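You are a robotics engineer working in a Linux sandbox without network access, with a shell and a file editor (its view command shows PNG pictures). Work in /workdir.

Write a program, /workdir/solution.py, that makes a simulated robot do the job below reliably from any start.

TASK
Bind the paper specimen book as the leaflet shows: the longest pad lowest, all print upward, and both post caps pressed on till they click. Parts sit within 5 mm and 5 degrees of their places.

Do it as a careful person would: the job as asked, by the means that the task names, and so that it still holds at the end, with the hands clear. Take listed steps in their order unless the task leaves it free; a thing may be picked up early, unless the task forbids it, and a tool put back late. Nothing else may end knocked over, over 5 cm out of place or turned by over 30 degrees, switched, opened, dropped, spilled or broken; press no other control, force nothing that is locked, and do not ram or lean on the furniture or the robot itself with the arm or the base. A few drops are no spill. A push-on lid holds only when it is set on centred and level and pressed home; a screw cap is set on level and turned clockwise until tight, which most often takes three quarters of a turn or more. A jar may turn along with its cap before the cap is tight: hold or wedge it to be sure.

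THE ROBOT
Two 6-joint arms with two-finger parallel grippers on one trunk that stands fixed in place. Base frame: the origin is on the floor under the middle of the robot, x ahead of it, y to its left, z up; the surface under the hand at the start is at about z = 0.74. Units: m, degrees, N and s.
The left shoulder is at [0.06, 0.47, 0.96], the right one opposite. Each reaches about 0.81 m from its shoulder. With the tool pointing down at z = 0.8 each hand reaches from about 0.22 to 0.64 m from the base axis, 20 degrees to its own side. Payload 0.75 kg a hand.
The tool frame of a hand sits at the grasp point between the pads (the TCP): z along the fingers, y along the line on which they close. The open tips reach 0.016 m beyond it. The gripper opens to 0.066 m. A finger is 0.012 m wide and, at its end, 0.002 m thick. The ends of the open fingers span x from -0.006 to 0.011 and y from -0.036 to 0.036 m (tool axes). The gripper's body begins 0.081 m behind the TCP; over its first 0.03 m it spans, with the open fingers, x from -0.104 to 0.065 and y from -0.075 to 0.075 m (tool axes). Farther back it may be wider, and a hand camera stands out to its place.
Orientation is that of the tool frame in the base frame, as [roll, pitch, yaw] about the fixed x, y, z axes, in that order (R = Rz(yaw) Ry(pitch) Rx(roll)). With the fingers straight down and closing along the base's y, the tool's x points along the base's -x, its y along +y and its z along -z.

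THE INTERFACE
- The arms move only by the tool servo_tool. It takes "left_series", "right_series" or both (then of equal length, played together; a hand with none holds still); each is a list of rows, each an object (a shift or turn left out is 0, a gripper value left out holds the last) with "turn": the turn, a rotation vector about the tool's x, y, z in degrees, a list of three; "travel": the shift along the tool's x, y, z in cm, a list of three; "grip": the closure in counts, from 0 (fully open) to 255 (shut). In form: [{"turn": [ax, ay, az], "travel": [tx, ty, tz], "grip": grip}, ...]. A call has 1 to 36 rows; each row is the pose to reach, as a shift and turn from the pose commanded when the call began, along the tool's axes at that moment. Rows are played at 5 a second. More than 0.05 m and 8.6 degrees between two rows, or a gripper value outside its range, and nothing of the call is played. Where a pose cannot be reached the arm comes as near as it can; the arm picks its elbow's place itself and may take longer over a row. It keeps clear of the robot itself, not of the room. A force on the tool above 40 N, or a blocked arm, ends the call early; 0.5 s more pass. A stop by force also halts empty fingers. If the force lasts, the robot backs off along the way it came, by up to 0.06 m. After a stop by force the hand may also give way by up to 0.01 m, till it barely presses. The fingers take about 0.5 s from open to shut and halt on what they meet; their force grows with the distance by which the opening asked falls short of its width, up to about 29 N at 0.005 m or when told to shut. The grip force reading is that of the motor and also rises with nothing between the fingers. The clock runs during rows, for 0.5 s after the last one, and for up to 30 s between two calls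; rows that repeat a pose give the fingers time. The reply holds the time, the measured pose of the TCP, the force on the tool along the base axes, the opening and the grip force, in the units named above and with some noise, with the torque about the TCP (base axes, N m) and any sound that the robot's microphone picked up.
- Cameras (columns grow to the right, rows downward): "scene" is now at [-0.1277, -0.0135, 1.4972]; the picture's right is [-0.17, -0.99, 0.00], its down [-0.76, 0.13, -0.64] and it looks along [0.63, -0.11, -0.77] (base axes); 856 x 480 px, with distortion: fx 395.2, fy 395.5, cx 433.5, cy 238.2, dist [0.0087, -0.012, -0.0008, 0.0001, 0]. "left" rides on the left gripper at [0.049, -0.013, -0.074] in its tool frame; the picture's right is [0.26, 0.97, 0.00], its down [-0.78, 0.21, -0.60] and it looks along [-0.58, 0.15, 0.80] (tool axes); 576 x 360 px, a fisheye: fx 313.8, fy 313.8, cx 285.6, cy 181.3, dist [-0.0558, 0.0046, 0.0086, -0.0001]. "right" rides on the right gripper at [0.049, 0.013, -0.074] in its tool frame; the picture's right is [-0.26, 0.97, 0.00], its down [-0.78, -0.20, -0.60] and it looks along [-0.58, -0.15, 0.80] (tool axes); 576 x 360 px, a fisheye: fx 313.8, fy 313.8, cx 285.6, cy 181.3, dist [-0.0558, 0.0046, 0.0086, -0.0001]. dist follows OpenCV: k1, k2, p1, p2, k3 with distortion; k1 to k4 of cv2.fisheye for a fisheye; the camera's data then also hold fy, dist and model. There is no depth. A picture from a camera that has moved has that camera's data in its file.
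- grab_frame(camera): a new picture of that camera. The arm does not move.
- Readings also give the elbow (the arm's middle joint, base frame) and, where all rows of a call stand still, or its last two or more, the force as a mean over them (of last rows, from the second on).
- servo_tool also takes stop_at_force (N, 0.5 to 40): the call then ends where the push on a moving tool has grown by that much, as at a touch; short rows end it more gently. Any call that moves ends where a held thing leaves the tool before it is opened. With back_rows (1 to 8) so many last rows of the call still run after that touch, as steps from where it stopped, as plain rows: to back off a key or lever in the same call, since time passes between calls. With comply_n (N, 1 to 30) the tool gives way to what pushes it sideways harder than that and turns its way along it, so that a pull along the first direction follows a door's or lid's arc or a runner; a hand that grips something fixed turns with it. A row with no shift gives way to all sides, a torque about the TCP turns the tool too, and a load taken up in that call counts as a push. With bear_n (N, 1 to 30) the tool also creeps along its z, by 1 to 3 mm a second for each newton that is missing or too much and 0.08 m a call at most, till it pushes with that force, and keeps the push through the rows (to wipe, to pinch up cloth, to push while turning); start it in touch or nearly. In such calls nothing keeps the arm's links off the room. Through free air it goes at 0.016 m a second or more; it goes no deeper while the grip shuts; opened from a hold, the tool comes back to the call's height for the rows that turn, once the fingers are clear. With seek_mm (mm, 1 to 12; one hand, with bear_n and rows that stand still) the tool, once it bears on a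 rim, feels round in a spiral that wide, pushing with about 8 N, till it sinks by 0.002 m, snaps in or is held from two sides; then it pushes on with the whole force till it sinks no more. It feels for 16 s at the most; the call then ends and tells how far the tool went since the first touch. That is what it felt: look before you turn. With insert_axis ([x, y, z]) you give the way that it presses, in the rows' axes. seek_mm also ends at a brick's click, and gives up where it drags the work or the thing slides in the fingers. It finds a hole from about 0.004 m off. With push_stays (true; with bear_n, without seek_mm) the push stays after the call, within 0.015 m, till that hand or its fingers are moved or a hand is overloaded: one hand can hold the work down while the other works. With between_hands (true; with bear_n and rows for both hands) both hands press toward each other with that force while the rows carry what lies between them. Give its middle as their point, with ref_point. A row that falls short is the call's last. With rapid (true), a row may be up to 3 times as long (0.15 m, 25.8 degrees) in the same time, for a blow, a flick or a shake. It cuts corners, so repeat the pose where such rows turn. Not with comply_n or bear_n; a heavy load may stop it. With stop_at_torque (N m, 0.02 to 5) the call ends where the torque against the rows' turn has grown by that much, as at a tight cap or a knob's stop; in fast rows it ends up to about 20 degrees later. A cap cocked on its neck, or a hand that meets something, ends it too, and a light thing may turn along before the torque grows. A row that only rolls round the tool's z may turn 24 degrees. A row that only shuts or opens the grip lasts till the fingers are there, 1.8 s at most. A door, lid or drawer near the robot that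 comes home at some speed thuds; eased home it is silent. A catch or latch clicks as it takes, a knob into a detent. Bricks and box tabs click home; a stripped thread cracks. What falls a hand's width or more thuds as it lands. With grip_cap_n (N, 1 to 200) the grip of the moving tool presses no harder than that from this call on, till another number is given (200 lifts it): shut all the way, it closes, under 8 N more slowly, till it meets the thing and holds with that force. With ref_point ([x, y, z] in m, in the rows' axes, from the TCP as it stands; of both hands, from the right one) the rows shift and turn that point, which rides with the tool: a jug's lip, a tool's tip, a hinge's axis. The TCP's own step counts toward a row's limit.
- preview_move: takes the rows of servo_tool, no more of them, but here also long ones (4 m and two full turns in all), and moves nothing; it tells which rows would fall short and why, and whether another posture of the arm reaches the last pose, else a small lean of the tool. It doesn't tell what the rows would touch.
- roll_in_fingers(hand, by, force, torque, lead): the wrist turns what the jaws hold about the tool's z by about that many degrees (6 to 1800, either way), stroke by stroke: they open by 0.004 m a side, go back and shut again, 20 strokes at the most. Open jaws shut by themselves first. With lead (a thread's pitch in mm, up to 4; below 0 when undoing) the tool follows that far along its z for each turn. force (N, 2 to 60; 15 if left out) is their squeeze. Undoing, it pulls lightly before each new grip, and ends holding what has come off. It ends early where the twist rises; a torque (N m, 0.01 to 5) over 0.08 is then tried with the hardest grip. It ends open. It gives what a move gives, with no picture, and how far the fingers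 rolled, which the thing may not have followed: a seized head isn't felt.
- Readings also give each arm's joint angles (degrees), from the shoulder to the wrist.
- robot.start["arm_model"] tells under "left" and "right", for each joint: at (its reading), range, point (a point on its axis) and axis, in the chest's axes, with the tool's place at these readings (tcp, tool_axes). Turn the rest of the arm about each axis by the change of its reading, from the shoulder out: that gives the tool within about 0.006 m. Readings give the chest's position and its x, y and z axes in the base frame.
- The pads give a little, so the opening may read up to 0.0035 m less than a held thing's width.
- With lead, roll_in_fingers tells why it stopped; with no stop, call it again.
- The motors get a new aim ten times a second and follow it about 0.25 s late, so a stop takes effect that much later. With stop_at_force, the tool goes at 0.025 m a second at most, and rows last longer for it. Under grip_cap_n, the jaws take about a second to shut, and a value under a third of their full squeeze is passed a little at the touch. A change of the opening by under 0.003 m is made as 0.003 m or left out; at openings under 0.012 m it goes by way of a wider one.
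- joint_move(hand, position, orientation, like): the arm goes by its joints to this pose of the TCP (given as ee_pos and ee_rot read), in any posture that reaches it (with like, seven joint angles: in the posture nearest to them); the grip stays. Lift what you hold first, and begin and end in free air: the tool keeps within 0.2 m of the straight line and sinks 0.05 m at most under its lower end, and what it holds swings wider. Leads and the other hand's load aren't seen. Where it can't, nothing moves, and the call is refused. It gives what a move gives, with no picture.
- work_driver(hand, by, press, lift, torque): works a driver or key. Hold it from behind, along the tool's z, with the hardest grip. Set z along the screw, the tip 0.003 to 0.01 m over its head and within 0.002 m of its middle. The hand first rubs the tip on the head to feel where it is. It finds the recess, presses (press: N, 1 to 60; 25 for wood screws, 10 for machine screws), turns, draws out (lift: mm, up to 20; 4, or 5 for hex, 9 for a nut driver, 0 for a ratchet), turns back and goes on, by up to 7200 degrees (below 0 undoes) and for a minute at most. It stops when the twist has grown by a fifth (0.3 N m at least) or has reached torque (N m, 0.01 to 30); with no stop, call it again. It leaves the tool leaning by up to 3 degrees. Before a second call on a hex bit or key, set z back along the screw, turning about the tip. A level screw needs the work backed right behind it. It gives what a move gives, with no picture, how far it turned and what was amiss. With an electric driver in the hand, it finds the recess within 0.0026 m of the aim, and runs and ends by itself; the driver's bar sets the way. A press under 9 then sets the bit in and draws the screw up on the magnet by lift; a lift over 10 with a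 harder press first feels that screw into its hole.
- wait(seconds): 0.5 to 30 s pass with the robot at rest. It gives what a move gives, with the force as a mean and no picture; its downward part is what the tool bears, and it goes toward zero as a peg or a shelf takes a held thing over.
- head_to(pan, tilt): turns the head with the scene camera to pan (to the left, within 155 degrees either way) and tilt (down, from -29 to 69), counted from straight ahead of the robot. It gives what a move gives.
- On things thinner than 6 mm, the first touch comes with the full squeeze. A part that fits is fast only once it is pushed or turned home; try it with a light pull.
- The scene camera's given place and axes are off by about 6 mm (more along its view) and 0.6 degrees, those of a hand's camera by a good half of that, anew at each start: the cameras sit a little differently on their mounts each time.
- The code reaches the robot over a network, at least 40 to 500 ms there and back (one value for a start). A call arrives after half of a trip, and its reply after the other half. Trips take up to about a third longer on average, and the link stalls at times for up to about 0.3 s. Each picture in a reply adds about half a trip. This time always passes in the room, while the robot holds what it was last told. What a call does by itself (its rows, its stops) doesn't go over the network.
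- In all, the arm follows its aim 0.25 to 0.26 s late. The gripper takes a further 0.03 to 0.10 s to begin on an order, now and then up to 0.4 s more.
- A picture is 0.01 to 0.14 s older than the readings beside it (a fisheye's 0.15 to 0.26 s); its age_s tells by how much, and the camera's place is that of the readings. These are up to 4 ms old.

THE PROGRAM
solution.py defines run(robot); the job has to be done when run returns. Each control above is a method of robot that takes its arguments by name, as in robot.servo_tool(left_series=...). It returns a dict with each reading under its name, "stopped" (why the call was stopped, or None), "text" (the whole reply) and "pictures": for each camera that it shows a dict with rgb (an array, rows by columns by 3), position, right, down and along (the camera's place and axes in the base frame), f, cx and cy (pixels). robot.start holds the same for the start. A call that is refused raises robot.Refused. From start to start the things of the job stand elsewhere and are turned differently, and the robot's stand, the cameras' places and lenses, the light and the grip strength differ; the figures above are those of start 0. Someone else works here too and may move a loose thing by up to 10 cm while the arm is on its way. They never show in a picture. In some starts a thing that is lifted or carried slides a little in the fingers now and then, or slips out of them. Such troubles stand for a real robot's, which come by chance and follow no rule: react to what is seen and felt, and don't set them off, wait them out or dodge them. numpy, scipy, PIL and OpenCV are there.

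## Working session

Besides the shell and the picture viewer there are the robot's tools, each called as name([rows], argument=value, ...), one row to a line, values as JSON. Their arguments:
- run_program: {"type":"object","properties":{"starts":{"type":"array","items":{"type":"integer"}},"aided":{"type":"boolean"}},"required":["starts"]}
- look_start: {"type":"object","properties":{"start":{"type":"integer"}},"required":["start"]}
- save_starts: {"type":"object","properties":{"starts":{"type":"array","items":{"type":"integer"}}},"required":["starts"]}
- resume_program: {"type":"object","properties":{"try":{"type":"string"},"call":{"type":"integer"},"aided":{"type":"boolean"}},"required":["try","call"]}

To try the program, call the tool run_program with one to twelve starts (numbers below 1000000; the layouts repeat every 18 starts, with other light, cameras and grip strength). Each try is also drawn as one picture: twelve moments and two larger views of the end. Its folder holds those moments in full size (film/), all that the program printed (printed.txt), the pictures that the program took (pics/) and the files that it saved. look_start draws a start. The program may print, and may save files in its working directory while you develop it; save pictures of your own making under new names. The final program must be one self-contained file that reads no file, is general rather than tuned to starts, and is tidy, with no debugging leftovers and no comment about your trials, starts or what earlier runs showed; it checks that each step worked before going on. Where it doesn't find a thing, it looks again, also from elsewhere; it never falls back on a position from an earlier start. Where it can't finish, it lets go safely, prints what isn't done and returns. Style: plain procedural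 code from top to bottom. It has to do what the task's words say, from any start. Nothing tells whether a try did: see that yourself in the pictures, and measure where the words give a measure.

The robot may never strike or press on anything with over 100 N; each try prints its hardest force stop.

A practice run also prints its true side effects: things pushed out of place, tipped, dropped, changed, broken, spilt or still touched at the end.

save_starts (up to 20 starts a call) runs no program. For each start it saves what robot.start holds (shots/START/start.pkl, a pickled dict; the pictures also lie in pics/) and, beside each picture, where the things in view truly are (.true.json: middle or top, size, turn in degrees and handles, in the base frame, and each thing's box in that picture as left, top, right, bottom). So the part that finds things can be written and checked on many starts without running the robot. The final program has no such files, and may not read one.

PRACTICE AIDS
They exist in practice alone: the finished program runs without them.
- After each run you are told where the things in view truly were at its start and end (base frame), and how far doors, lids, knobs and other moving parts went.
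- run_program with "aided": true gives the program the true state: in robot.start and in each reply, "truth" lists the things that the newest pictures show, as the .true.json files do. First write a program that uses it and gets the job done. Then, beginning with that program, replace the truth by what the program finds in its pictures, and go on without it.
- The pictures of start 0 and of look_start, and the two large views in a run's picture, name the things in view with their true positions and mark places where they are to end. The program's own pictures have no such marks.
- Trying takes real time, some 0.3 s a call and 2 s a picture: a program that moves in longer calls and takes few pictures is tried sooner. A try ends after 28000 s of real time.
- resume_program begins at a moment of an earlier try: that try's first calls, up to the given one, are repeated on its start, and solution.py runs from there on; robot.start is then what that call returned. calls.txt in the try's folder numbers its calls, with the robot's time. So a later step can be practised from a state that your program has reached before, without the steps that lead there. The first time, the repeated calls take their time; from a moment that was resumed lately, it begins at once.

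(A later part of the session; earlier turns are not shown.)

run_program(starts=[72,44,43,46,48,50,51,52,53,41,38,39], aided=true)

```text
start 72: the program ran to its end; ended at 966 s after 416 calls; force stops 0; side effects: none; picture: runs/019_start72/film.png
truly, at the start (base frame, m): back board middle [0.436, -0.169, 0.775], turned 92.0 degrees; green paper pad middle [0.309, -0.407, 0.744], turned -83.0 degrees; pink paper pad middle [0.423, 0.098, 0.744], turned -119.0 degrees; blue paper pad middle [0.553, -0.182, 0.744], turned -85.0 degrees; yellow paper pad middle [0.541, 0.052, 0.744], turned 86.0 degrees; orange paper pad middle [0.305, 0.114, 0.744], turned -86.0 degrees; white paper pad middle [0.434, -0.365, 0.744], turned -91.0 degrees; front cover middle [0.315, -0.061, 0.753], turned -72.0 degrees; spine bar middle [0.354, -0.234, 0.744], turned -137.0 degrees; post cap middle [0.423, -0.446, 0.746], turned -64.0 degrees; post cap middle [0.567, -0.332, 0.746], turned -6.0 degrees; specimen book leaflet middle [0.744, -0.121, 0.873], turned -87.0 degrees
truly, at the end (base frame, m): back board middle [0.44, -0.171, 0.775], turned 94.0 degrees; green paper pad middle [0.44, -0.173, 0.748], turned 94.0 degrees; pink paper pad middle [0.44, -0.182, 0.756], turned 94.0 degrees; blue paper pad middle [0.441, -0.191, 0.764], turned 94.0 degrees; yellow paper pad middle [0.442, -0.201, 0.772], turned 94.0 degrees; orange paper pad middle [0.442, -0.21, 0.78], turned 94.0 degrees; white paper pad middle [0.443, -0.22, 0.788], turned 94.0 degrees; front cover middle [0.444, -0.23, 0.793], turned 94.0 degrees; spine bar middle [0.446, -0.261, 0.799], turned -86.0 degrees; post cap middle [0.463, -0.259, 0.81], turned 19.0 degrees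; post cap middle [0.429, -0.262, 0.81], turned -40.0 degrees; yellow tier card middle [0.378, 0.855, 0.781], turned -90.0 degrees; orange tier card middle [0.426, 0.855, 0.793], turned -90.0 degrees; red tier card middle [0.474, 0.855, 0.804], turned -90.0 degrees
The book is bound.

start 44: the program ran to its end; ended at 709 s after 337 calls; force stops 0; side effects: none; picture: runs/019_start44/film.png
truly, at the start (base frame, m): back board middle [0.465, -0.196, 0.775], turned 94.0 degrees; green paper pad middle [0.279, -0.462, 0.744], turned 95.0 degrees; pink paper pad middle [0.325, 0.004, 0.744], turned -170.0 degrees; blue paper pad middle [0.537, -0.464, 0.744], turned 71.0 degrees; yellow paper pad middle [0.525, 0.118, 0.744], turned 165.0 degrees; orange paper pad middle [0.339, 0.162, 0.744], turned 77.0 degrees; white paper pad middle [0.415, -0.456, 0.744], turned -94.0 degrees; front cover middle [0.337, -0.243, 0.753], turned -93.0 degrees; spine bar middle [0.25, -0.211, 0.744], turned -77.0 degrees; post cap middle [0.293, -0.147, 0.746], turned 103.0 degrees; post cap middle [0.449, -0.333, 0.746], turned -159.0 degrees
truly, at the end (base frame, m): back board middle [0.468, -0.192, 0.775], turned 96.0 degrees; green paper pad middle [0.468, -0.194, 0.748], turned 96.0 degrees; pink paper pad middle [0.468, -0.203, 0.756], turned 96.0 degrees; blue paper pad middle [0.469, -0.213, 0.764], turned 96.0 degrees; yellow paper pad middle [0.47, -0.222, 0.772], turned 97.0 degrees; orange paper pad middle [0.471, -0.232, 0.78], turned 97.0 degrees; white paper pad middle [0.472, -0.241, 0.788], turned 97.0 degrees; front cover middle [0.473, -0.251, 0.793], turned 97.0 degrees; spine bar middle [0.476, -0.282, 0.799], turned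 -83.0 degrees; post cap middle [0.46, -0.283, 0.81], turned 131.0 degrees; post cap middle [0.493, -0.28, 0.81], turned -126.0 degrees; orange tier card middle [0.376, 0.805, 0.793], turned -90.0 degrees; yellow tier card middle [0.328, 0.805, 0.781], turned -90.0 degrees; red tier card middle [0.424, 0.805, 0.804], turned -90.0 degrees; header card middle [0.472, 0.805, 0.818], turned -90.0 degrees; grooved card holder middle [0.4, 0.805, 0.753], turned -90.0 degrees
The book is bound.

start 43: the program ran to its end; ended at 1058 s after 470 calls; force stops 0; side effects: none; picture: runs/019_start43/film.png
truly, at the start (base frame, m): back board middle [0.488, 0.106, 0.775], turned -86.0 degrees; green paper pad middle [0.336, -0.174, 0.744], turned -89.0 degrees; pink paper pad middle [0.485, 0.328, 0.744], turned 82.0 degrees; blue paper pad middle [0.43, -0.256, 0.744], turned -90.0 degrees; yellow paper pad middle [0.597, 0.258, 0.744], turned -83.0 degrees; orange paper pad middle [0.335, 0.361, 0.744], turned -50.0 degrees; white paper pad middle [0.46, -0.075, 0.744], turned -23.0 degrees; front cover middle [0.326, 0.143, 0.753], turned -113.0 degrees; spine bar middle [0.331, -0.011, 0.744], turned -110.0 degrees; post cap middle [0.575, 0.125, 0.746], turned 91.0 degrees; post cap middle [0.425, 0.132, 0.746], turned -29.0 degrees; specimen book leaflet middle [0.76, 0.0, 0.873], turned -90.0 degrees
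truly, at the end (base frame, m): back board middle [0.494, 0.077, 0.775], turned -79.0 degrees; green paper pad middle [0.492, 0.079, 0.748], turned -80.0 degrees; pink paper pad middle [0.491, 0.088, 0.756], turned -80.0 degrees; blue paper pad middle [0.489, 0.097, 0.764], turned -80.0 degrees; yellow paper pad middle [0.488, 0.107, 0.772], turned -80.0 degrees; orange paper pad middle [0.486, 0.116, 0.78], turned -80.0 degrees; white paper pad middle [0.484, 0.125, 0.788], turned -80.0 degrees; front cover middle [0.482, 0.135, 0.793], turned -80.0 degrees; spine bar middle [0.477, 0.165, 0.799], turned 100.0 degrees; post cap middle [0.528, 0.178, 0.746], turned 68.0 degrees; post cap middle [0.46, 0.162, 0.81], turned -116.0 degrees
Setback: the green pad is not where it was
Setback: the front cover is not where it was
Setback: the second cap does not click
Setback: the second cap does not click
Setback: the second cap does not click
Not in place: second cap

start 46: the program ran to its end; ended at 746 s after 325 calls; force stops 0; side effects: none; picture: runs/019_start46/film.png
truly, at the start (base frame, m): back board middle [0.444, 0.148, 0.775], turned -94.0 degrees; green paper pad middle [0.33, -0.041, 0.744], turned -92.0 degrees; pink paper pad middle [0.484, 0.368, 0.744], turned -87.0 degrees; blue paper pad middle [0.549, -0.095, 0.744], turned -107.0 degrees; yellow paper pad middle [0.599, 0.32, 0.744], turned -88.0 degrees; orange paper pad middle [0.403, 0.402, 0.744], turned -85.0 degrees; white paper pad middle [0.432, -0.071, 0.744], turned -101.0 degrees; front cover middle [0.355, 0.156, 0.753], turned -96.0 degrees; spine bar middle [0.33, 0.267, 0.744], turned 170.0 degrees; post cap middle [0.57, 0.104, 0.746], turned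 -73.0 degrees; post cap middle [0.528, 0.069, 0.746], turned -67.0 degrees; specimen book leaflet middle [0.779, 0.117, 0.873], turned -79.0 degrees
truly, at the end (base frame, m): back board middle [0.438, 0.143, 0.775], turned -91.0 degrees; green paper pad middle [0.438, 0.145, 0.748], turned -91.0 degrees; pink paper pad middle [0.439, 0.154, 0.756], turned -91.0 degrees; blue paper pad middle [0.438, 0.164, 0.764], turned -91.0 degrees; yellow paper pad middle [0.439, 0.173, 0.772], turned -91.0 degrees; orange paper pad middle [0.44, 0.183, 0.78], turned -91.0 degrees; white paper pad middle [0.439, 0.193, 0.788], turned -92.0 degrees; front cover middle [0.327, 0.137, 0.749], turned -95.0 degrees; spine bar middle [0.33, 0.267, 0.744], turned 170.0 degrees; post cap middle [0.561, 0.281, 0.746], turned -79.0 degrees; post cap middle [0.515, 0.307, 0.746], turned -177.0 degrees
Setback: the blue pad is not where it was
Setback: no arm gets at the front cover
Setback: no arm gets at the front cover
Setback: no arm gets at the front cover
Setback: no arm gets at the front cover
Setback: no arm gets at the front cover
Setback: no arm gets at the front cover
Setback: no arm gets at the front cover
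Setback: no arm gets at the front cover
Setback: no arm gets at the front cover
Setback: no arm gets at the front cover
Setback: no arm gets at the front cover
Setback: no arm gets at the front cover
Setback: no arm gets at the front cover
Setback: no arm gets at the front cover
Setback: no arm gets at the front cover
Setback: no arm gets at the front cover
Setback: no arm gets at the front cover
Setback: no arm gets at the front cover
Setback: no arm gets at the front cover
Setback: no arm gets at the front cover
Not in place: front cover, spine bar, first cap, second cap

start 48: the program ran to its end; ended at 741 s after 355 calls; force stops 0; side effects: none; picture: runs/019_start48/film.png
truly, at the start (base frame, m): back board middle [0.553, 0.202, 0.775], turned -83.0 degrees; green paper pad middle [0.391, -0.018, 0.744], turned -86.0 degrees; pink paper pad middle [0.433, 0.447, 0.744], turned -90.0 degrees; blue paper pad middle [0.605, -0.064, 0.744], turned -116.0 degrees; yellow paper pad middle [0.537, 0.463, 0.744], turned -68.0 degrees; orange paper pad middle [0.322, 0.518, 0.744], turned -81.0 degrees; white paper pad middle [0.48, 0.021, 0.744], turned -102.0 degrees; front cover middle [0.341, 0.367, 0.753], turned -88.0 degrees; spine bar middle [0.385, 0.287, 0.744], turned -74.0 degrees; post cap middle [0.359, 0.157, 0.746], turned 119.0 degrees; post cap middle [0.32, -0.138, 0.746], turned -158.0 degrees; cover rest middle [0.341, 0.367, 0.746], turned -88.0 degrees; specimen book leaflet middle [0.777, 0.312, 0.873], turned -94.0 degrees
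truly, at the end (base frame, m): back board middle [0.556, 0.199, 0.775], turned -84.0 degrees; green paper pad middle [0.556, 0.201, 0.748], turned -84.0 degrees; pink paper pad middle [0.555, 0.211, 0.756], turned -84.0 degrees; blue paper pad middle [0.555, 0.22, 0.764], turned -84.0 degrees; yellow paper pad middle [0.553, 0.23, 0.772], turned -84.0 degrees; orange paper pad middle [0.552, 0.239, 0.78], turned -84.0 degrees; white paper pad middle [0.551, 0.249, 0.788], turned -84.0 degrees; front cover middle [0.55, 0.258, 0.793], turned -84.0 degrees; spine bar middle [0.547, 0.289, 0.799], turned -84.0 degrees; post cap middle [0.564, 0.291, 0.81], turned 94.0 degrees; post cap middle [0.53, 0.287, 0.81], turned -61.0 degrees; cover rest middle [0.341, 0.367, 0.746], turned -88.0 degrees
The book is bound.

start 50: the program ran to its end; ended at 982 s after 433 calls; force stops 0; side effects: none; picture: runs/019_start50/film.png
truly, at the start (base frame, m): back board middle [0.463, 0.232, 0.775], turned -9.0 degrees; green paper pad middle [0.389, -0.227, 0.744], turned 37.0 degrees; pink paper pad middle [0.394, 0.401, 0.744], turned -94.0 degrees; blue paper pad middle [0.335, 0.011, 0.744], turned -166.0 degrees; yellow paper pad middle [0.512, 0.418, 0.744], turned 103.0 degrees; orange paper pad middle [0.271, 0.48, 0.744], turned -27.0 degrees; white paper pad middle [0.504, 0.094, 0.744], turned -71.0 degrees; front cover middle [0.303, 0.294, 0.753], turned -82.0 degrees; spine bar middle [0.331, 0.12, 0.744], turned 55.0 degrees; post cap middle [0.407, 0.091, 0.746], turned 50.0 degrees; post cap middle [0.449, -0.095, 0.746], turned -173.0 degrees; specimen book leaflet middle [0.725, 0.144, 0.873], turned -88.0 degrees
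truly, at the end (base frame, m): back board middle [0.465, 0.229, 0.775], turned -8.0 degrees; green paper pad middle [0.464, 0.23, 0.748], turned -8.0 degrees; pink paper pad middle [0.454, 0.231, 0.756], turned -7.0 degrees; blue paper pad middle [0.445, 0.232, 0.764], turned -8.0 degrees; yellow paper pad middle [0.435, 0.233, 0.772], turned -7.0 degrees; orange paper pad middle [0.426, 0.235, 0.78], turned -7.0 degrees; white paper pad middle [0.416, 0.236, 0.788], turned -7.0 degrees; front cover middle [0.407, 0.237, 0.793], turned -7.0 degrees; spine bar middle [0.376, 0.242, 0.799], turned 173.0 degrees; post cap middle [0.378, 0.258, 0.81], turned -151.0 degrees; post cap middle [0.374, 0.224, 0.81], turned 119.0 degrees; cover rest middle [0.303, 0.294, 0.746], turned -82.0 degrees
The book is bound.

start 51: the program ran to its end; ended at 815 s after 417 calls; force stops 0; side effects: none; picture: runs/019_start51/film.png
truly, at the start (base frame, m): back board middle [0.439, 0.162, 0.775], turned -87.0 degrees; green paper pad middle [0.32, -0.195, 0.744], turned 113.0 degrees; pink paper pad middle [0.282, 0.132, 0.744], turned -90.0 degrees; blue paper pad middle [0.548, -0.019, 0.744], turned 107.0 degrees; yellow paper pad middle [0.514, 0.408, 0.744], turned -147.0 degrees; orange paper pad middle [0.38, 0.411, 0.744], turned -83.0 degrees; white paper pad middle [0.446, -0.069, 0.744], turned -98.0 degrees; front cover middle [0.36, 0.23, 0.753], turned -90.0 degrees; spine bar middle [0.579, 0.162, 0.744], turned -132.0 degrees; post cap middle [0.299, 0.325, 0.746], turned -46.0 degrees; post cap middle [0.38, -0.055, 0.746], turned -102.0 degrees
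truly, at the end (base frame, m): back board middle [0.447, 0.159, 0.775], turned -89.0 degrees; green paper pad middle [0.447, 0.161, 0.748], turned -89.0 degrees; pink paper pad middle [0.446, 0.171, 0.756], turned -89.0 degrees; blue paper pad middle [0.446, 0.18, 0.764], turned -89.0 degrees; yellow paper pad middle [0.446, 0.19, 0.772], turned -89.0 degrees; orange paper pad middle [0.446, 0.199, 0.78], turned -89.0 degrees; white paper pad middle [0.445, 0.208, 0.788], turned -89.0 degrees; front cover middle [0.445, 0.218, 0.793], turned -89.0 degrees; spine bar middle [0.445, 0.249, 0.799], turned 91.0 degrees; post cap middle [0.428, 0.249, 0.81], turned -92.0 degrees; post cap middle [0.462, 0.249, 0.81], turned -18.0 degrees; cover rest middle [0.36, 0.23, 0.746], turned -90.0 degrees
The book is bound.

start 52: the program ran to its end; ended at 976 s after 444 calls; force stops 0; side effects: none; picture: runs/019_start52/film.png
truly, at the start (base frame, m): back board middle [0.577, -0.001, 0.775], turned -163.0 degrees; green paper pad middle [0.393, -0.184, 0.744], turned 84.0 degrees; pink paper pad middle [0.488, 0.174, 0.744], turned -94.0 degrees; blue paper pad middle [0.61, -0.349, 0.744], turned -10.0 degrees; yellow paper pad middle [0.637, 0.178, 0.744], turned -95.0 degrees; orange paper pad middle [0.396, 0.334, 0.744], turned 18.0 degrees; white paper pad middle [0.591, -0.224, 0.744], turned -68.0 degrees; front cover middle [0.403, 0.077, 0.753], turned -99.0 degrees; spine bar middle [0.357, -0.026, 0.744], turned -74.0 degrees; post cap middle [0.489, -0.119, 0.746], turned 139.0 degrees; post cap middle [0.446, -0.005, 0.746], turned 86.0 degrees
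truly, at the end (base frame, m): back board middle [0.478, -0.299, 0.775], turned -92.0 degrees; green paper pad middle [0.477, -0.296, 0.748], turned -92.0 degrees; pink paper pad middle [0.477, -0.287, 0.756], turned -92.0 degrees; blue paper pad middle [0.477, -0.278, 0.764], turned -92.0 degrees; yellow paper pad middle [0.477, -0.268, 0.772], turned -92.0 degrees; orange paper pad middle [0.478, -0.259, 0.78], turned -92.0 degrees; white paper pad middle [0.478, -0.249, 0.788], turned -92.0 degrees; front cover middle [0.479, -0.24, 0.793], turned -92.0 degrees; spine bar middle [0.48, -0.209, 0.799], turned -92.0 degrees; post cap middle [0.463, -0.208, 0.81], turned -131.0 degrees; post cap middle [0.497, -0.209, 0.81], turned 92.0 degrees
The book is bound.

start 53: the program ran to its end; ended at 1069 s after 498 calls; force stops 0; side effects: none; picture: runs/019_start53/film.png
truly, at the start (base frame, m): back board middle [0.599, 0.091, 0.775], turned 153.0 degrees; green paper pad middle [0.354, -0.176, 0.744], turned -91.0 degrees; pink paper pad middle [0.496, 0.299, 0.744], turned -100.0 degrees; blue paper pad middle [0.66, -0.308, 0.744], turned -173.0 degrees; yellow paper pad middle [0.616, 0.261, 0.744], turned -59.0 degrees; orange paper pad middle [0.371, 0.344, 0.744], turned -171.0 degrees; white paper pad middle [0.543, -0.158, 0.744], turned -63.0 degrees; front cover middle [0.406, 0.123, 0.753], turned -84.0 degrees; spine bar middle [0.423, -0.002, 0.744], turned -69.0 degrees; post cap middle [0.608, -0.05, 0.746], turned -32.0 degrees; post cap middle [0.444, -0.224, 0.746], turned -83.0 degrees
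truly, at the end (base frame, m): back board middle [0.507, 0.522, 0.775], turned 130.0 degrees; green paper pad middle [0.507, 0.52, 0.748], turned 131.0 degrees; pink paper pad middle [0.514, 0.513, 0.756], turned 131.0 degrees; blue paper pad middle [0.52, 0.505, 0.764], turned 131.0 degrees; yellow paper pad middle [0.526, 0.498, 0.772], turned 131.0 degrees; orange paper pad middle [0.532, 0.492, 0.78], turned 130.0 degrees; white paper pad middle [0.539, 0.484, 0.788], turned 130.0 degrees; front cover middle [0.545, 0.477, 0.793], turned 130.0 degrees; spine bar middle [0.565, 0.453, 0.799], turned 130.0 degrees; post cap middle [0.552, 0.442, 0.81], turned 100.0 degrees; post cap middle [0.578, 0.465, 0.81], turned -92.0 degrees
Setback: the left arm was stopped: stopped in row 6 (left hand): the held thing left the tool; the commanded pose is now the measured one
Setback: the right arm was stopped: stopped in row 5 (right hand): the held thing left the tool; the commanded pose is now the measured one
The book is bound.

start 41: the program ran to its end; ended at 914 s after 435 calls; force stops 0; side effects: none; picture: runs/019_start41/film.png
truly, at the start (base frame, m): back board middle [0.535, -0.193, 0.775], turned 102.0 degrees; green paper pad middle [0.338, -0.432, 0.744], turned -116.0 degrees; pink paper pad middle [0.399, 0.039, 0.744], turned -93.0 degrees; blue paper pad middle [0.551, -0.537, 0.744], turned -71.0 degrees; yellow paper pad middle [0.524, 0.064, 0.744], turned 157.0 degrees; orange paper pad middle [0.272, 0.001, 0.744], turned -35.0 degrees; white paper pad middle [0.431, -0.181, 0.744], turned -92.0 degrees; front cover middle [0.256, -0.206, 0.753], turned -97.0 degrees; spine bar middle [0.341, -0.274, 0.744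], turned 104.0 degrees; post cap middle [0.318, -0.227, 0.746], turned -111.0 degrees; post cap middle [0.328, -0.164, 0.746], turned -18.0 degrees
truly, at the end (base frame, m): back board middle [0.533, -0.195, 0.775], turned 97.0 degrees; green paper pad middle [0.534, -0.197, 0.748], turned 97.0 degrees; pink paper pad middle [0.535, -0.206, 0.756], turned 97.0 degrees; blue paper pad middle [0.536, -0.215, 0.764], turned 97.0 degrees; yellow paper pad middle [0.538, -0.225, 0.772], turned 96.0 degrees; orange paper pad middle [0.538, -0.234, 0.78], turned 97.0 degrees; white paper pad middle [0.539, -0.244, 0.788], turned 97.0 degrees; front cover middle [0.54, -0.253, 0.793], turned 97.0 degrees; spine bar middle [0.544, -0.284, 0.799], turned 97.0 degrees; post cap middle [0.527, -0.286, 0.811], turned -91.0 degrees; post cap middle [0.561, -0.282, 0.81], turned 22.0 degrees; yellow tier card middle [0.328, 0.805, 0.781], turned -90.0 degrees; orange tier card middle [0.376, 0.805, 0.793], turned -90.0 degrees; red tier card middle [0.424, 0.805, 0.804], turned -90.0 degrees; header card middle [0.472, 0.805, 0.818], turned -90.0 degrees; grooved card holder middle [0.4, 0.805, 0.753], turned -90.0 degrees
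Setback: the second cap is not where it was
Setback: the second cap does not click
Setback: the second cap does not click
Setback: the second cap does not click
Not in place: second cap

start 38: the program ran to its end; ended at 1247 s after 561 calls; force stops 0; side effects: none; picture: runs/019_start38/film.png
truly, at the start (base frame, m): back board middle [0.611, -0.099, 0.775], turned 121.0 degrees; green paper pad middle [0.434, -0.287, 0.744], turned 82.0 degrees; pink paper pad middle [0.542, 0.178, 0.744], turned -91.0 degrees; blue paper pad middle [0.662, -0.368, 0.744], turned 86.0 degrees; yellow paper pad middle [0.671, 0.187, 0.744], turned -144.0 degrees; orange paper pad middle [0.451, 0.201, 0.744], turned -84.0 degrees; white paper pad middle [0.544, -0.343, 0.744], turned -66.0 degrees; front cover middle [0.443, -0.063, 0.753], turned -94.0 degrees; spine bar middle [0.417, 0.052, 0.744], turned 119.0 degrees; post cap middle [0.483, -0.148, 0.746], turned -121.0 degrees; post cap middle [0.384, -0.148, 0.746], turned -66.0 degrees
truly, at the end (base frame, m): back board middle [0.516, 0.391, 0.775], turned 100.0 degrees; green paper pad middle [0.516, 0.389, 0.748], turned 100.0 degrees; pink paper pad middle [0.517, 0.379, 0.756], turned 101.0 degrees; blue paper pad middle [0.518, 0.37, 0.764], turned 101.0 degrees; yellow paper pad middle [0.52, 0.361, 0.772], turned 101.0 degrees; orange paper pad middle [0.522, 0.351, 0.78], turned 101.0 degrees; white paper pad middle [0.524, 0.342, 0.788], turned 101.0 degrees; front cover middle [0.526, 0.333, 0.793], turned 101.0 degrees; spine bar middle [0.532, 0.302, 0.799], turned -78.0 degrees; post cap middle [0.515, 0.299, 0.81], turned 169.0 degrees; post cap middle [0.549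, 0.305, 0.81], turned -116.0 degrees
The book is bound.

start 39: the program ran to its end; ended at 696 s after 330 calls; force stops 0; side effects: none; picture: runs/019_start39/film.png
truly, at the start (base frame, m): back board middle [0.484, 0.207, 0.775], turned -90.0 degrees; green paper pad middle [0.348, -0.09, 0.744], turned -112.0 degrees; pink paper pad middle [0.429, 0.471, 0.744], turned -89.0 degrees; blue paper pad middle [0.469, 0.002, 0.744], turned 100.0 degrees; yellow paper pad middle [0.554, 0.487, 0.744], turned -85.0 degrees; orange paper pad middle [0.325, 0.508, 0.744], turned -55.0 degrees; white paper pad middle [0.334, 0.109, 0.744], turned 93.0 degrees; front cover middle [0.32, 0.28, 0.753], turned -77.0 degrees; spine bar middle [0.529, -0.166, 0.744], turned -157.0 degrees; post cap middle [0.556, 0.232, 0.746], turned 90.0 degrees; post cap middle [0.389, 0.193, 0.746], turned -7.0 degrees; specimen book leaflet middle [0.765, 0.144, 0.873], turned -95.0 degrees
truly, at the end (base frame, m): back board middle [0.488, 0.203, 0.775], turned -91.0 degrees; green paper pad middle [0.489, 0.205, 0.748], turned -91.0 degrees; pink paper pad middle [0.488, 0.215, 0.756], turned -92.0 degrees; blue paper pad middle [0.488, 0.224, 0.764], turned -92.0 degrees; yellow paper pad middle [0.488, 0.234, 0.772], turned -92.0 degrees; orange paper pad middle [0.489, 0.243, 0.78], turned -92.0 degrees; white paper pad middle [0.489, 0.253, 0.788], turned -92.0 degrees; front cover middle [0.489, 0.262, 0.793], turned -92.0 degrees; spine bar middle [0.49, 0.293, 0.799], turned -92.0 degrees; post cap middle [0.508, 0.293, 0.81], turned 158.0 degrees; post cap middle [0.474, 0.294, 0.81], turned -70.0 degrees; cover rest middle [0.32, 0.28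, 0.746], turned -77.0 degrees
Setback: the pink pad is not where it was
The book is bound.
```

```bash
cd /workdir; ls; wc -l src/*.py; ls -d */ | head -50
```

```text
__pycache__
cal.pkl
coldata.pkl
dev
m.png
m0.png
m1.png
m2.png
pics
runs
shots
solution.py
src
src_r17
src_r19
start0
v.png
v2.png
  280 src/p1.py
  346 src/p2.py
  289 src/p3.py
  152 src/p4.py
  245 src/p5.py
  360 src/p6.py
 1672 total
__pycache__/
dev/
pics/
runs/
shots/
src/
src_r17/
src_r19/
start0/
```

```bash
cd /workdir; cat src/p6.py
```

```text
# ---------------------------------------------------------------- handling the parts

def park(job, arm):
    """Take a hand out of the head camera's view."""
    if not arm.parked:
        T = pose((0.28, np.sign(arm.shoulder[1]) * 0.55, 1.05), pointing_down(0))
        if job.leaflet is None:
            move(job, arm, T, 0.03)
        else:
            travel(job, arm, T)
        arm.parked = True


def go_to_lookout(job, arm, radius, inward, turn):
    """Hold the hand's camera high over the table, this many degrees towards the middle."""
    azimuth = -np.sign(arm.shoulder[1]) * inward * DEG
    spot = np.r_[arm.shoulder[:2] + radius * spin_about(2, azimuth)[:2, 0], 0.92]
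    travel(job, arm, pose(spot, pointing_down(azimuth * (1 - turn), -15 * DEG)))


def calibrate(job, arm):
    """Learn the errors of an arm from the parts, before it goes near to any."""
    matches = 0
    for radius, inward, turn in ((0.42, 35, 0), (0.44, 55, 2), (0.48, 45, 1), (0.4, 10, -3)):
        if matches < 8:
            go_to_lookout(job, arm, radius, inward, turn)
            matches += look(job, arm)
    if matches < 3:
        raise Setback(f"the {arm.name} hand's camera makes out no parts")
    arm.calibrated = True


def search(job, part):
    """Look for a part with the hands' cameras."""
    for arm in job.arms:
        for radius, inward in ((0.45, 55), (0.52, 30), (0.45, 0), (0.33, 35)):
            go_to_lookout(job, arm, radius, inward, 0)
            view = take_picture(job, arm.camera)
            sort_colours(view)
            if part is job.board:
                find_book(job, view)
            else:
                find_parts(job, view, [part])
            if part.known:
                return
        park(job, arm)
    raise Setback(f"the {part.name} is nowhere to be seen")


def allow_slip(job, arm, shift):
    """The held part may have slid between the fingers, and turned about the line through them."""
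    frame = inv(where(arm.held, job.x)) @ where(arm, job.x) @ pose(FINGERTIPS - (0, 0, 3 * MM))
    loosen(job, arm.held, shift * spread([1, 0.2, 1], [0.45, 3, 0.45]), frame)


def tool_for(job, arm, T):
    """The tool pose that puts the held part at T."""
    return T @ inv(where(arm.held, job.x)) @ where(arm, job.x)


def rise(job, arm, height):
    now = where(arm, job.x)
    move(job, arm, lifted(job, arm, now, now[2, 3] + height), 0.01)


def reach_for(job, arm, part, grip):
    """Look a part over on the way down, and stop with the fingertips just above their place."""
    shown = job.top if part.bound else part
    part.tries[arm.name, grip.key] += 1
    travel(job, arm, raised(where(part, job.x) @ grip.tool, HOVER))
    look(job, arm, shown)
    move(job, arm, raised(where(part, job.x) @ grip.tool, 0.022))
    look(job, arm, shown)
    tool = where(part, job.x) @ grip.tool
    follow(job, arm, readings_for(job, arm, np.array(
        [raised(tool, height * MM) for height in (18, 16, 13, 10, 8, 6, 4.5, 3)])))


def take(job, arm, part, grip):
    """Grip a part and lift it. A cap shows its distance poorly, so the table is felt first."""
    reach_for(job, arm, part, grip)
    tool = where(part, job.x) @ grip.tool
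    land(job, arm, tool, FINGERTIPS, 1.5 * MM, 10 * MM * (part.kind == "cap"))
    if part.kind == "cap":
        note_touch(job, arm, finger_points(), part.anchor[2, 3])
        dip(job, arm, FINGERTIPS, apply(tool, FINGERTIPS)[2])
    set_opening(job, arm, 0)
    if abs(arm.opening - grip.width + 1 * MM) > 3 * MM:
        raise Setback(f"the fingers missed the {part.name}")
    origin, tool = where(part, job.x), where(arm, job.x)
    arm.held, arm.hold = part, Record(origin=origin, tool=inv(origin) @ tool, opening=arm.opening)
    if part.kind == "cover" and origin[2, 3] > TABLE + REST_HEIGHT / 2:
        assume(job, job.rest, origin, LYING)
    alike = flat(0, 0, 0, grip.turn * (grip.use == "bind"))
    if part.kind == "cap":
        between = pose((*apply(tool, FINGERTIPS)[:2], origin[2, 3]), origin[:3, :3])
        assume(job, part, between @ alike, spread([1.5, 0.3, 0.3], 0.5), arm)
    else:
        assume(job, part, origin @ alike, spread([1.5, 1.5, 0.5], [0.5, 0.5, 1.5]), arm)
    rise(job, arm, 0.03)


def let_go(job, arm, opening=FULL_OPENING):
    part, arm.held = arm.held, None
    assume(job, part, where(part, job.x), LYING)
    set_opening(job, arm, opening)


def put_down(job, arm, T):
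    part, tool = arm.held, T @ arm.hold.tool
    travel(job, arm, raised(tool, 0.03))
    move(job, arm, raised(tool, 0.006), 0.006)
    land(job, arm, tool, FINGERTIPS, 3 * MM, 2 * MM)
    let_go(job, arm)
    assume(job, part, T, LYING)
    rise(job, arm, 0.04)


def drag(job, arm, part, grip, T):
    """Press two fingertips on a part and slide it over the table."""
    reach_for(job, arm, part, grip)
    set_opening(job, arm, 0.012 if part.kind == "bar" else 0.028)
    press = raised(where(part, job.x) @ grip.tool, -6 * MM)
    move(job, arm, press, 0.003)
    poses = line(arm, press, raised(T @ grip.tool, -6 * MM), 0.006)
    follow(job, arm, readings_for(job, arm, np.array(poses)))
    assume(job, part, T, LYING)
    rise(job, arm, 0.04)
    set_opening(job, arm, FULL_OPENING)


# ---------------------------------------------------------------- binding

def in_book(job, part):
    return inv(where(job.board, job.x)) @ where(part, job.x)


def over_posts(job, arm, height, back=0.0):
    return tool_for(job, arm, where(job.board, job.x) @ pose((back, arm.held.side, height)))


def look_at_both(job, arm, looseness, *wanted):
    """See how the held part and the book now stand to each other."""
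    allow_slip(job, arm, looseness * (0.15 if arm.held.kind == "cap" else 1))
    loosen(job, job.board, spread([1, 1, 0], [0, 0, 1]) * looseness)
    look(job, arm, arm.held, *wanted)
    if tilt_of(inv(where(arm, job.x) @ pose(R=pointing_down(0)))
               @ where(arm.held, job.x)) > 16 * DEG:
        raise Setback(f"the {arm.held.name} has slipped in the fingers")


def view_book(job, arm):
    """Look at the book with an empty hand above its posts, for it may have slid."""
    tool = pose((0, 0, POST_TOP + 0.03), pointing_down(0)) @ pose(-FINGERTIPS)
    travel(job, arm, where(job.board, job.x) @ tool)
    loosen(job, job.board, spread([4, 4, 0], [0, 0, 3]))
    look(job, arm, top_leaf(job))
    job.board.binder = arm


def has_entered(job, arm):
    look_at_both(job, arm, 1)
    return in_book(job, arm.held)[2, 3] < POST_TOP - 2.3 * MM or job.clicked


def enter_posts(job, arm):
    """Get the held part's holes over the tips of the posts. After misses, aim a little aside."""
    part = arm.held
    travel(job, arm, over_posts(job, arm, POST_TOP + 0.02, 0.012))
    for aside in ((0, 0), (0, 0), (0.8, 0), (-0.8, 0), (0, 0.8), (0, -0.8), (1.5, 0), (-1.5, 0)):
        offset = pose(where(job.board, job.x)[:3, :2] @ aside * MM)
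        look_at_both(job, arm, 2, job.top)
        come_down(job, arm, offset @ over_posts(job, arm, POST_TOP))
        look_at_both(job, arm, 0.2)
        holes = (inv(where(arm, job.x)) @ where(part, job.x))[:3, 3]
        land(job, arm, offset @ over_posts(job, arm, POST_TOP), holes, 0.4 * MM, 4.5 * MM)
        if has_entered(job, arm):
            return
        dip(job, arm, holes, TABLE + POST_TOP - 5.5 * MM)
        if has_entered(job, arm):
            return
        if part.kind == "cap":
            allow_slip(job, arm, 1)
            note_touch(job, part, [(0, 0, 0)], TABLE + POST_TOP)
        rise(job, arm, 0.012)
        move(job, arm, over_posts(job, arm, POST_TOP + 0.02, 0.012))
    raise Setback(f"the {part.name} does not go on the posts")


def assume_seated(job, part):
    part.bound = True
    assume(job, part, where(job.board, job.x) @ pose((0, part.side, part.seat)),
           spread([0.2, 0.2, 0.2], [0.1, 0.1, 0.7]), job.board)


def add_to_book(job, arm, opening):
    part = arm.held
    let_go(job, arm, opening)
    assume_seated(job, part)


def holds_on(arm):
    return arm.held is not None and arm.opening > arm.hold.opening - 4 * MM


def check_flat(job, arm, part):
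    """See from above whether the topmost layer lies flat on the one below."""
    loosen(job, job.board, spread([1.5, 1.5, 0], [0, 0, 1.5]))
    loosen(job, part, spread([0, 0, 2], [1, 2, 1]))
    try:
        look(job, arm, part)
        T = in_book(job, part)
    finally:
        assume_seated(job, part)
    part.home = abs(T[2, 3] - part.seat) < 3.5 * MM and tilt_of(T) < 4 * DEG
    if not part.home:
        raise Setback(f"the {part.name} does not lie flat")


def thread(job, arm):
    """Lower the held layer down the posts on to the book, and let go of it."""
    part = arm.held
    enter_posts(job, arm)
    tips = apply(inv(where(part, job.x)) @ where(arm, job.x), FINGERTIPS)
    height = part.seat + max(0, 0.5 * MM - tips[2])
    with suppress(Setback):
        for _ in range(3):
            if in_book(job, part)[2, 3] > height + 2.5 * MM:
                move(job, arm, over_posts(job, arm, height), 0.004)
    add_to_book(job, arm, FULL_OPENING)
    job.top.rim, part.rim = layer_rim(job.top, posts=False), layer_rim(part, posts=True)
    job.top = part
    rise(job, arm, TABLE + POST_TOP + 0.02 - apply(where(arm, job.x), FINGERTIPS)[2])
    check_flat(job, arm, part)


def bear_down(job, arm, forces):
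    """Press ever harder, until a cap clicks."""
    for force in forces:
        if not job.clicked:
            send(job, arm, [arm.aim] * 9, bear_n=force)


def fit_cap(job, arm):
    """Set the held cap on its post and press it on. Once there, it is never lifted again."""
    cap, on_post = arm.held, False
    try:
        enter_posts(job, arm)
        on_post = True
        bear_down(job, arm, (15, 22))
    finally:
        if on_post or job.clicked:
            add_to_book(job, arm, 0.03)
            cap.home = job.clicked
    rise(job, arm, 0.04)
    reset_aim(job, arm)
    set_opening(job, arm, FULL_OPENING)


def press_home(job, arm, part):
    """Press a part that sits on the posts from above, with the fingers shut."""
    view_book(job, arm)
    part.tries["press"] += 1
    spot = (0.026 * (part.kind in ("pad", "cover")), part.side, part.seat + part.high[2] + 2 * MM)
    tool = where(job.board, job.x) @ pose(spot, pointing_down(0)) @ pose(-FINGERTIPS)
    move(job, arm, raised(tool, POST_TOP + 0.03 - spot[2]))
    set_opening(job, arm, 0)
    move(job, arm, raised(tool, 0.012), 0.006)
    come_down(job, arm, tool)
    try:
        land(job, arm, tool, FINGERTIPS, 1 * MM, 5 * MM)
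        if part.kind == "cap":
            bear_down(job, arm, (15, 22, 26))
    finally:
        part.home = job.clicked
    rise(job, arm, POST_TOP + 0.03 - spot[2])
    reset_aim(job, arm)
    set_opening(job, arm, FULL_OPENING)
    if part.kind != "cap":
        check_flat(job, arm, part)
    elif not part.home:
        raise Setback(f"the {part.name} does not click")


# ---------------------------------------------------------------- the job

def recover(job, arm):
    """Put back what a hand holds, open it and lift it."""
    try:
        if holds_on(arm):
            rise(job, arm, max(0.02, TABLE + POST_TOP + 0.02 - where(arm.held, job.x)[2, 3]))
            reset_aim(job, arm)
            put_down(job, arm, arm.hold.origin)
    except Setback as setback:
        print("While putting back:", setback)
    if arm.held:
        part = arm.held
        let_go(job, arm)
        part.known = False
    if not arm.parked:
        set_opening(job, arm, FULL_OPENING)
        rise(job, arm, 0.06)
        reset_aim(job, arm)


def still_to_do(job):
    return [part for part in job.parts if not part.home and part.tries["press"] < 3]


def next_step(job):
    job.clicked = False
    for arm in job.arms:
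        park(job, arm)
    survey(job)
    for arm in job.arms:
        if not arm.calibrated:
            return calibrate(job, arm)
    due = still_to_do(job)[0]
    for part in (job.board, due):
        if not part.known:
            search(job, part)
            for arm in job.arms:
                park(job, arm)
    if due.bound and binders(job):
        return press_home(job, binders(job)[0], due)
    part, arm, grip, place = plan_step(job)
    if grip.use == "drag":
        return drag(job, arm, part, grip, place)
    if grip.use == "bind" and (job.board.binder is not arm or part.kind == "cap"):
        view_book(job, arm)
    take(job, arm, part, grip)
    if grip.use == "carry":
        put_down(job, arm, place)
        part.tries.clear()
    elif part.kind == "cap":
        fit_cap(job, arm)
    else:
        thread(job, arm)


def run(robot):
    job = new_job(robot)
    robot.head_to(pan=0, tilt=50)
    setbacks = 0
    for _ in range(150):
        if not still_to_do(job) or setbacks > 20:
            break
        try:
            next_step(job)
        except Setback as setback:
            print("Setback:", setback)
            setbacks += 1
            for arm in job.arms:
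                with suppress(Setback):
                    recover(job, arm)
    for arm in job.arms:
        with suppress(Setback):
            park(job, arm)
    missing = [part.name for part in job.parts if not part.home]
    print("Not in place: " + ", ".join(missing) if missing else "The book is bound.")
```

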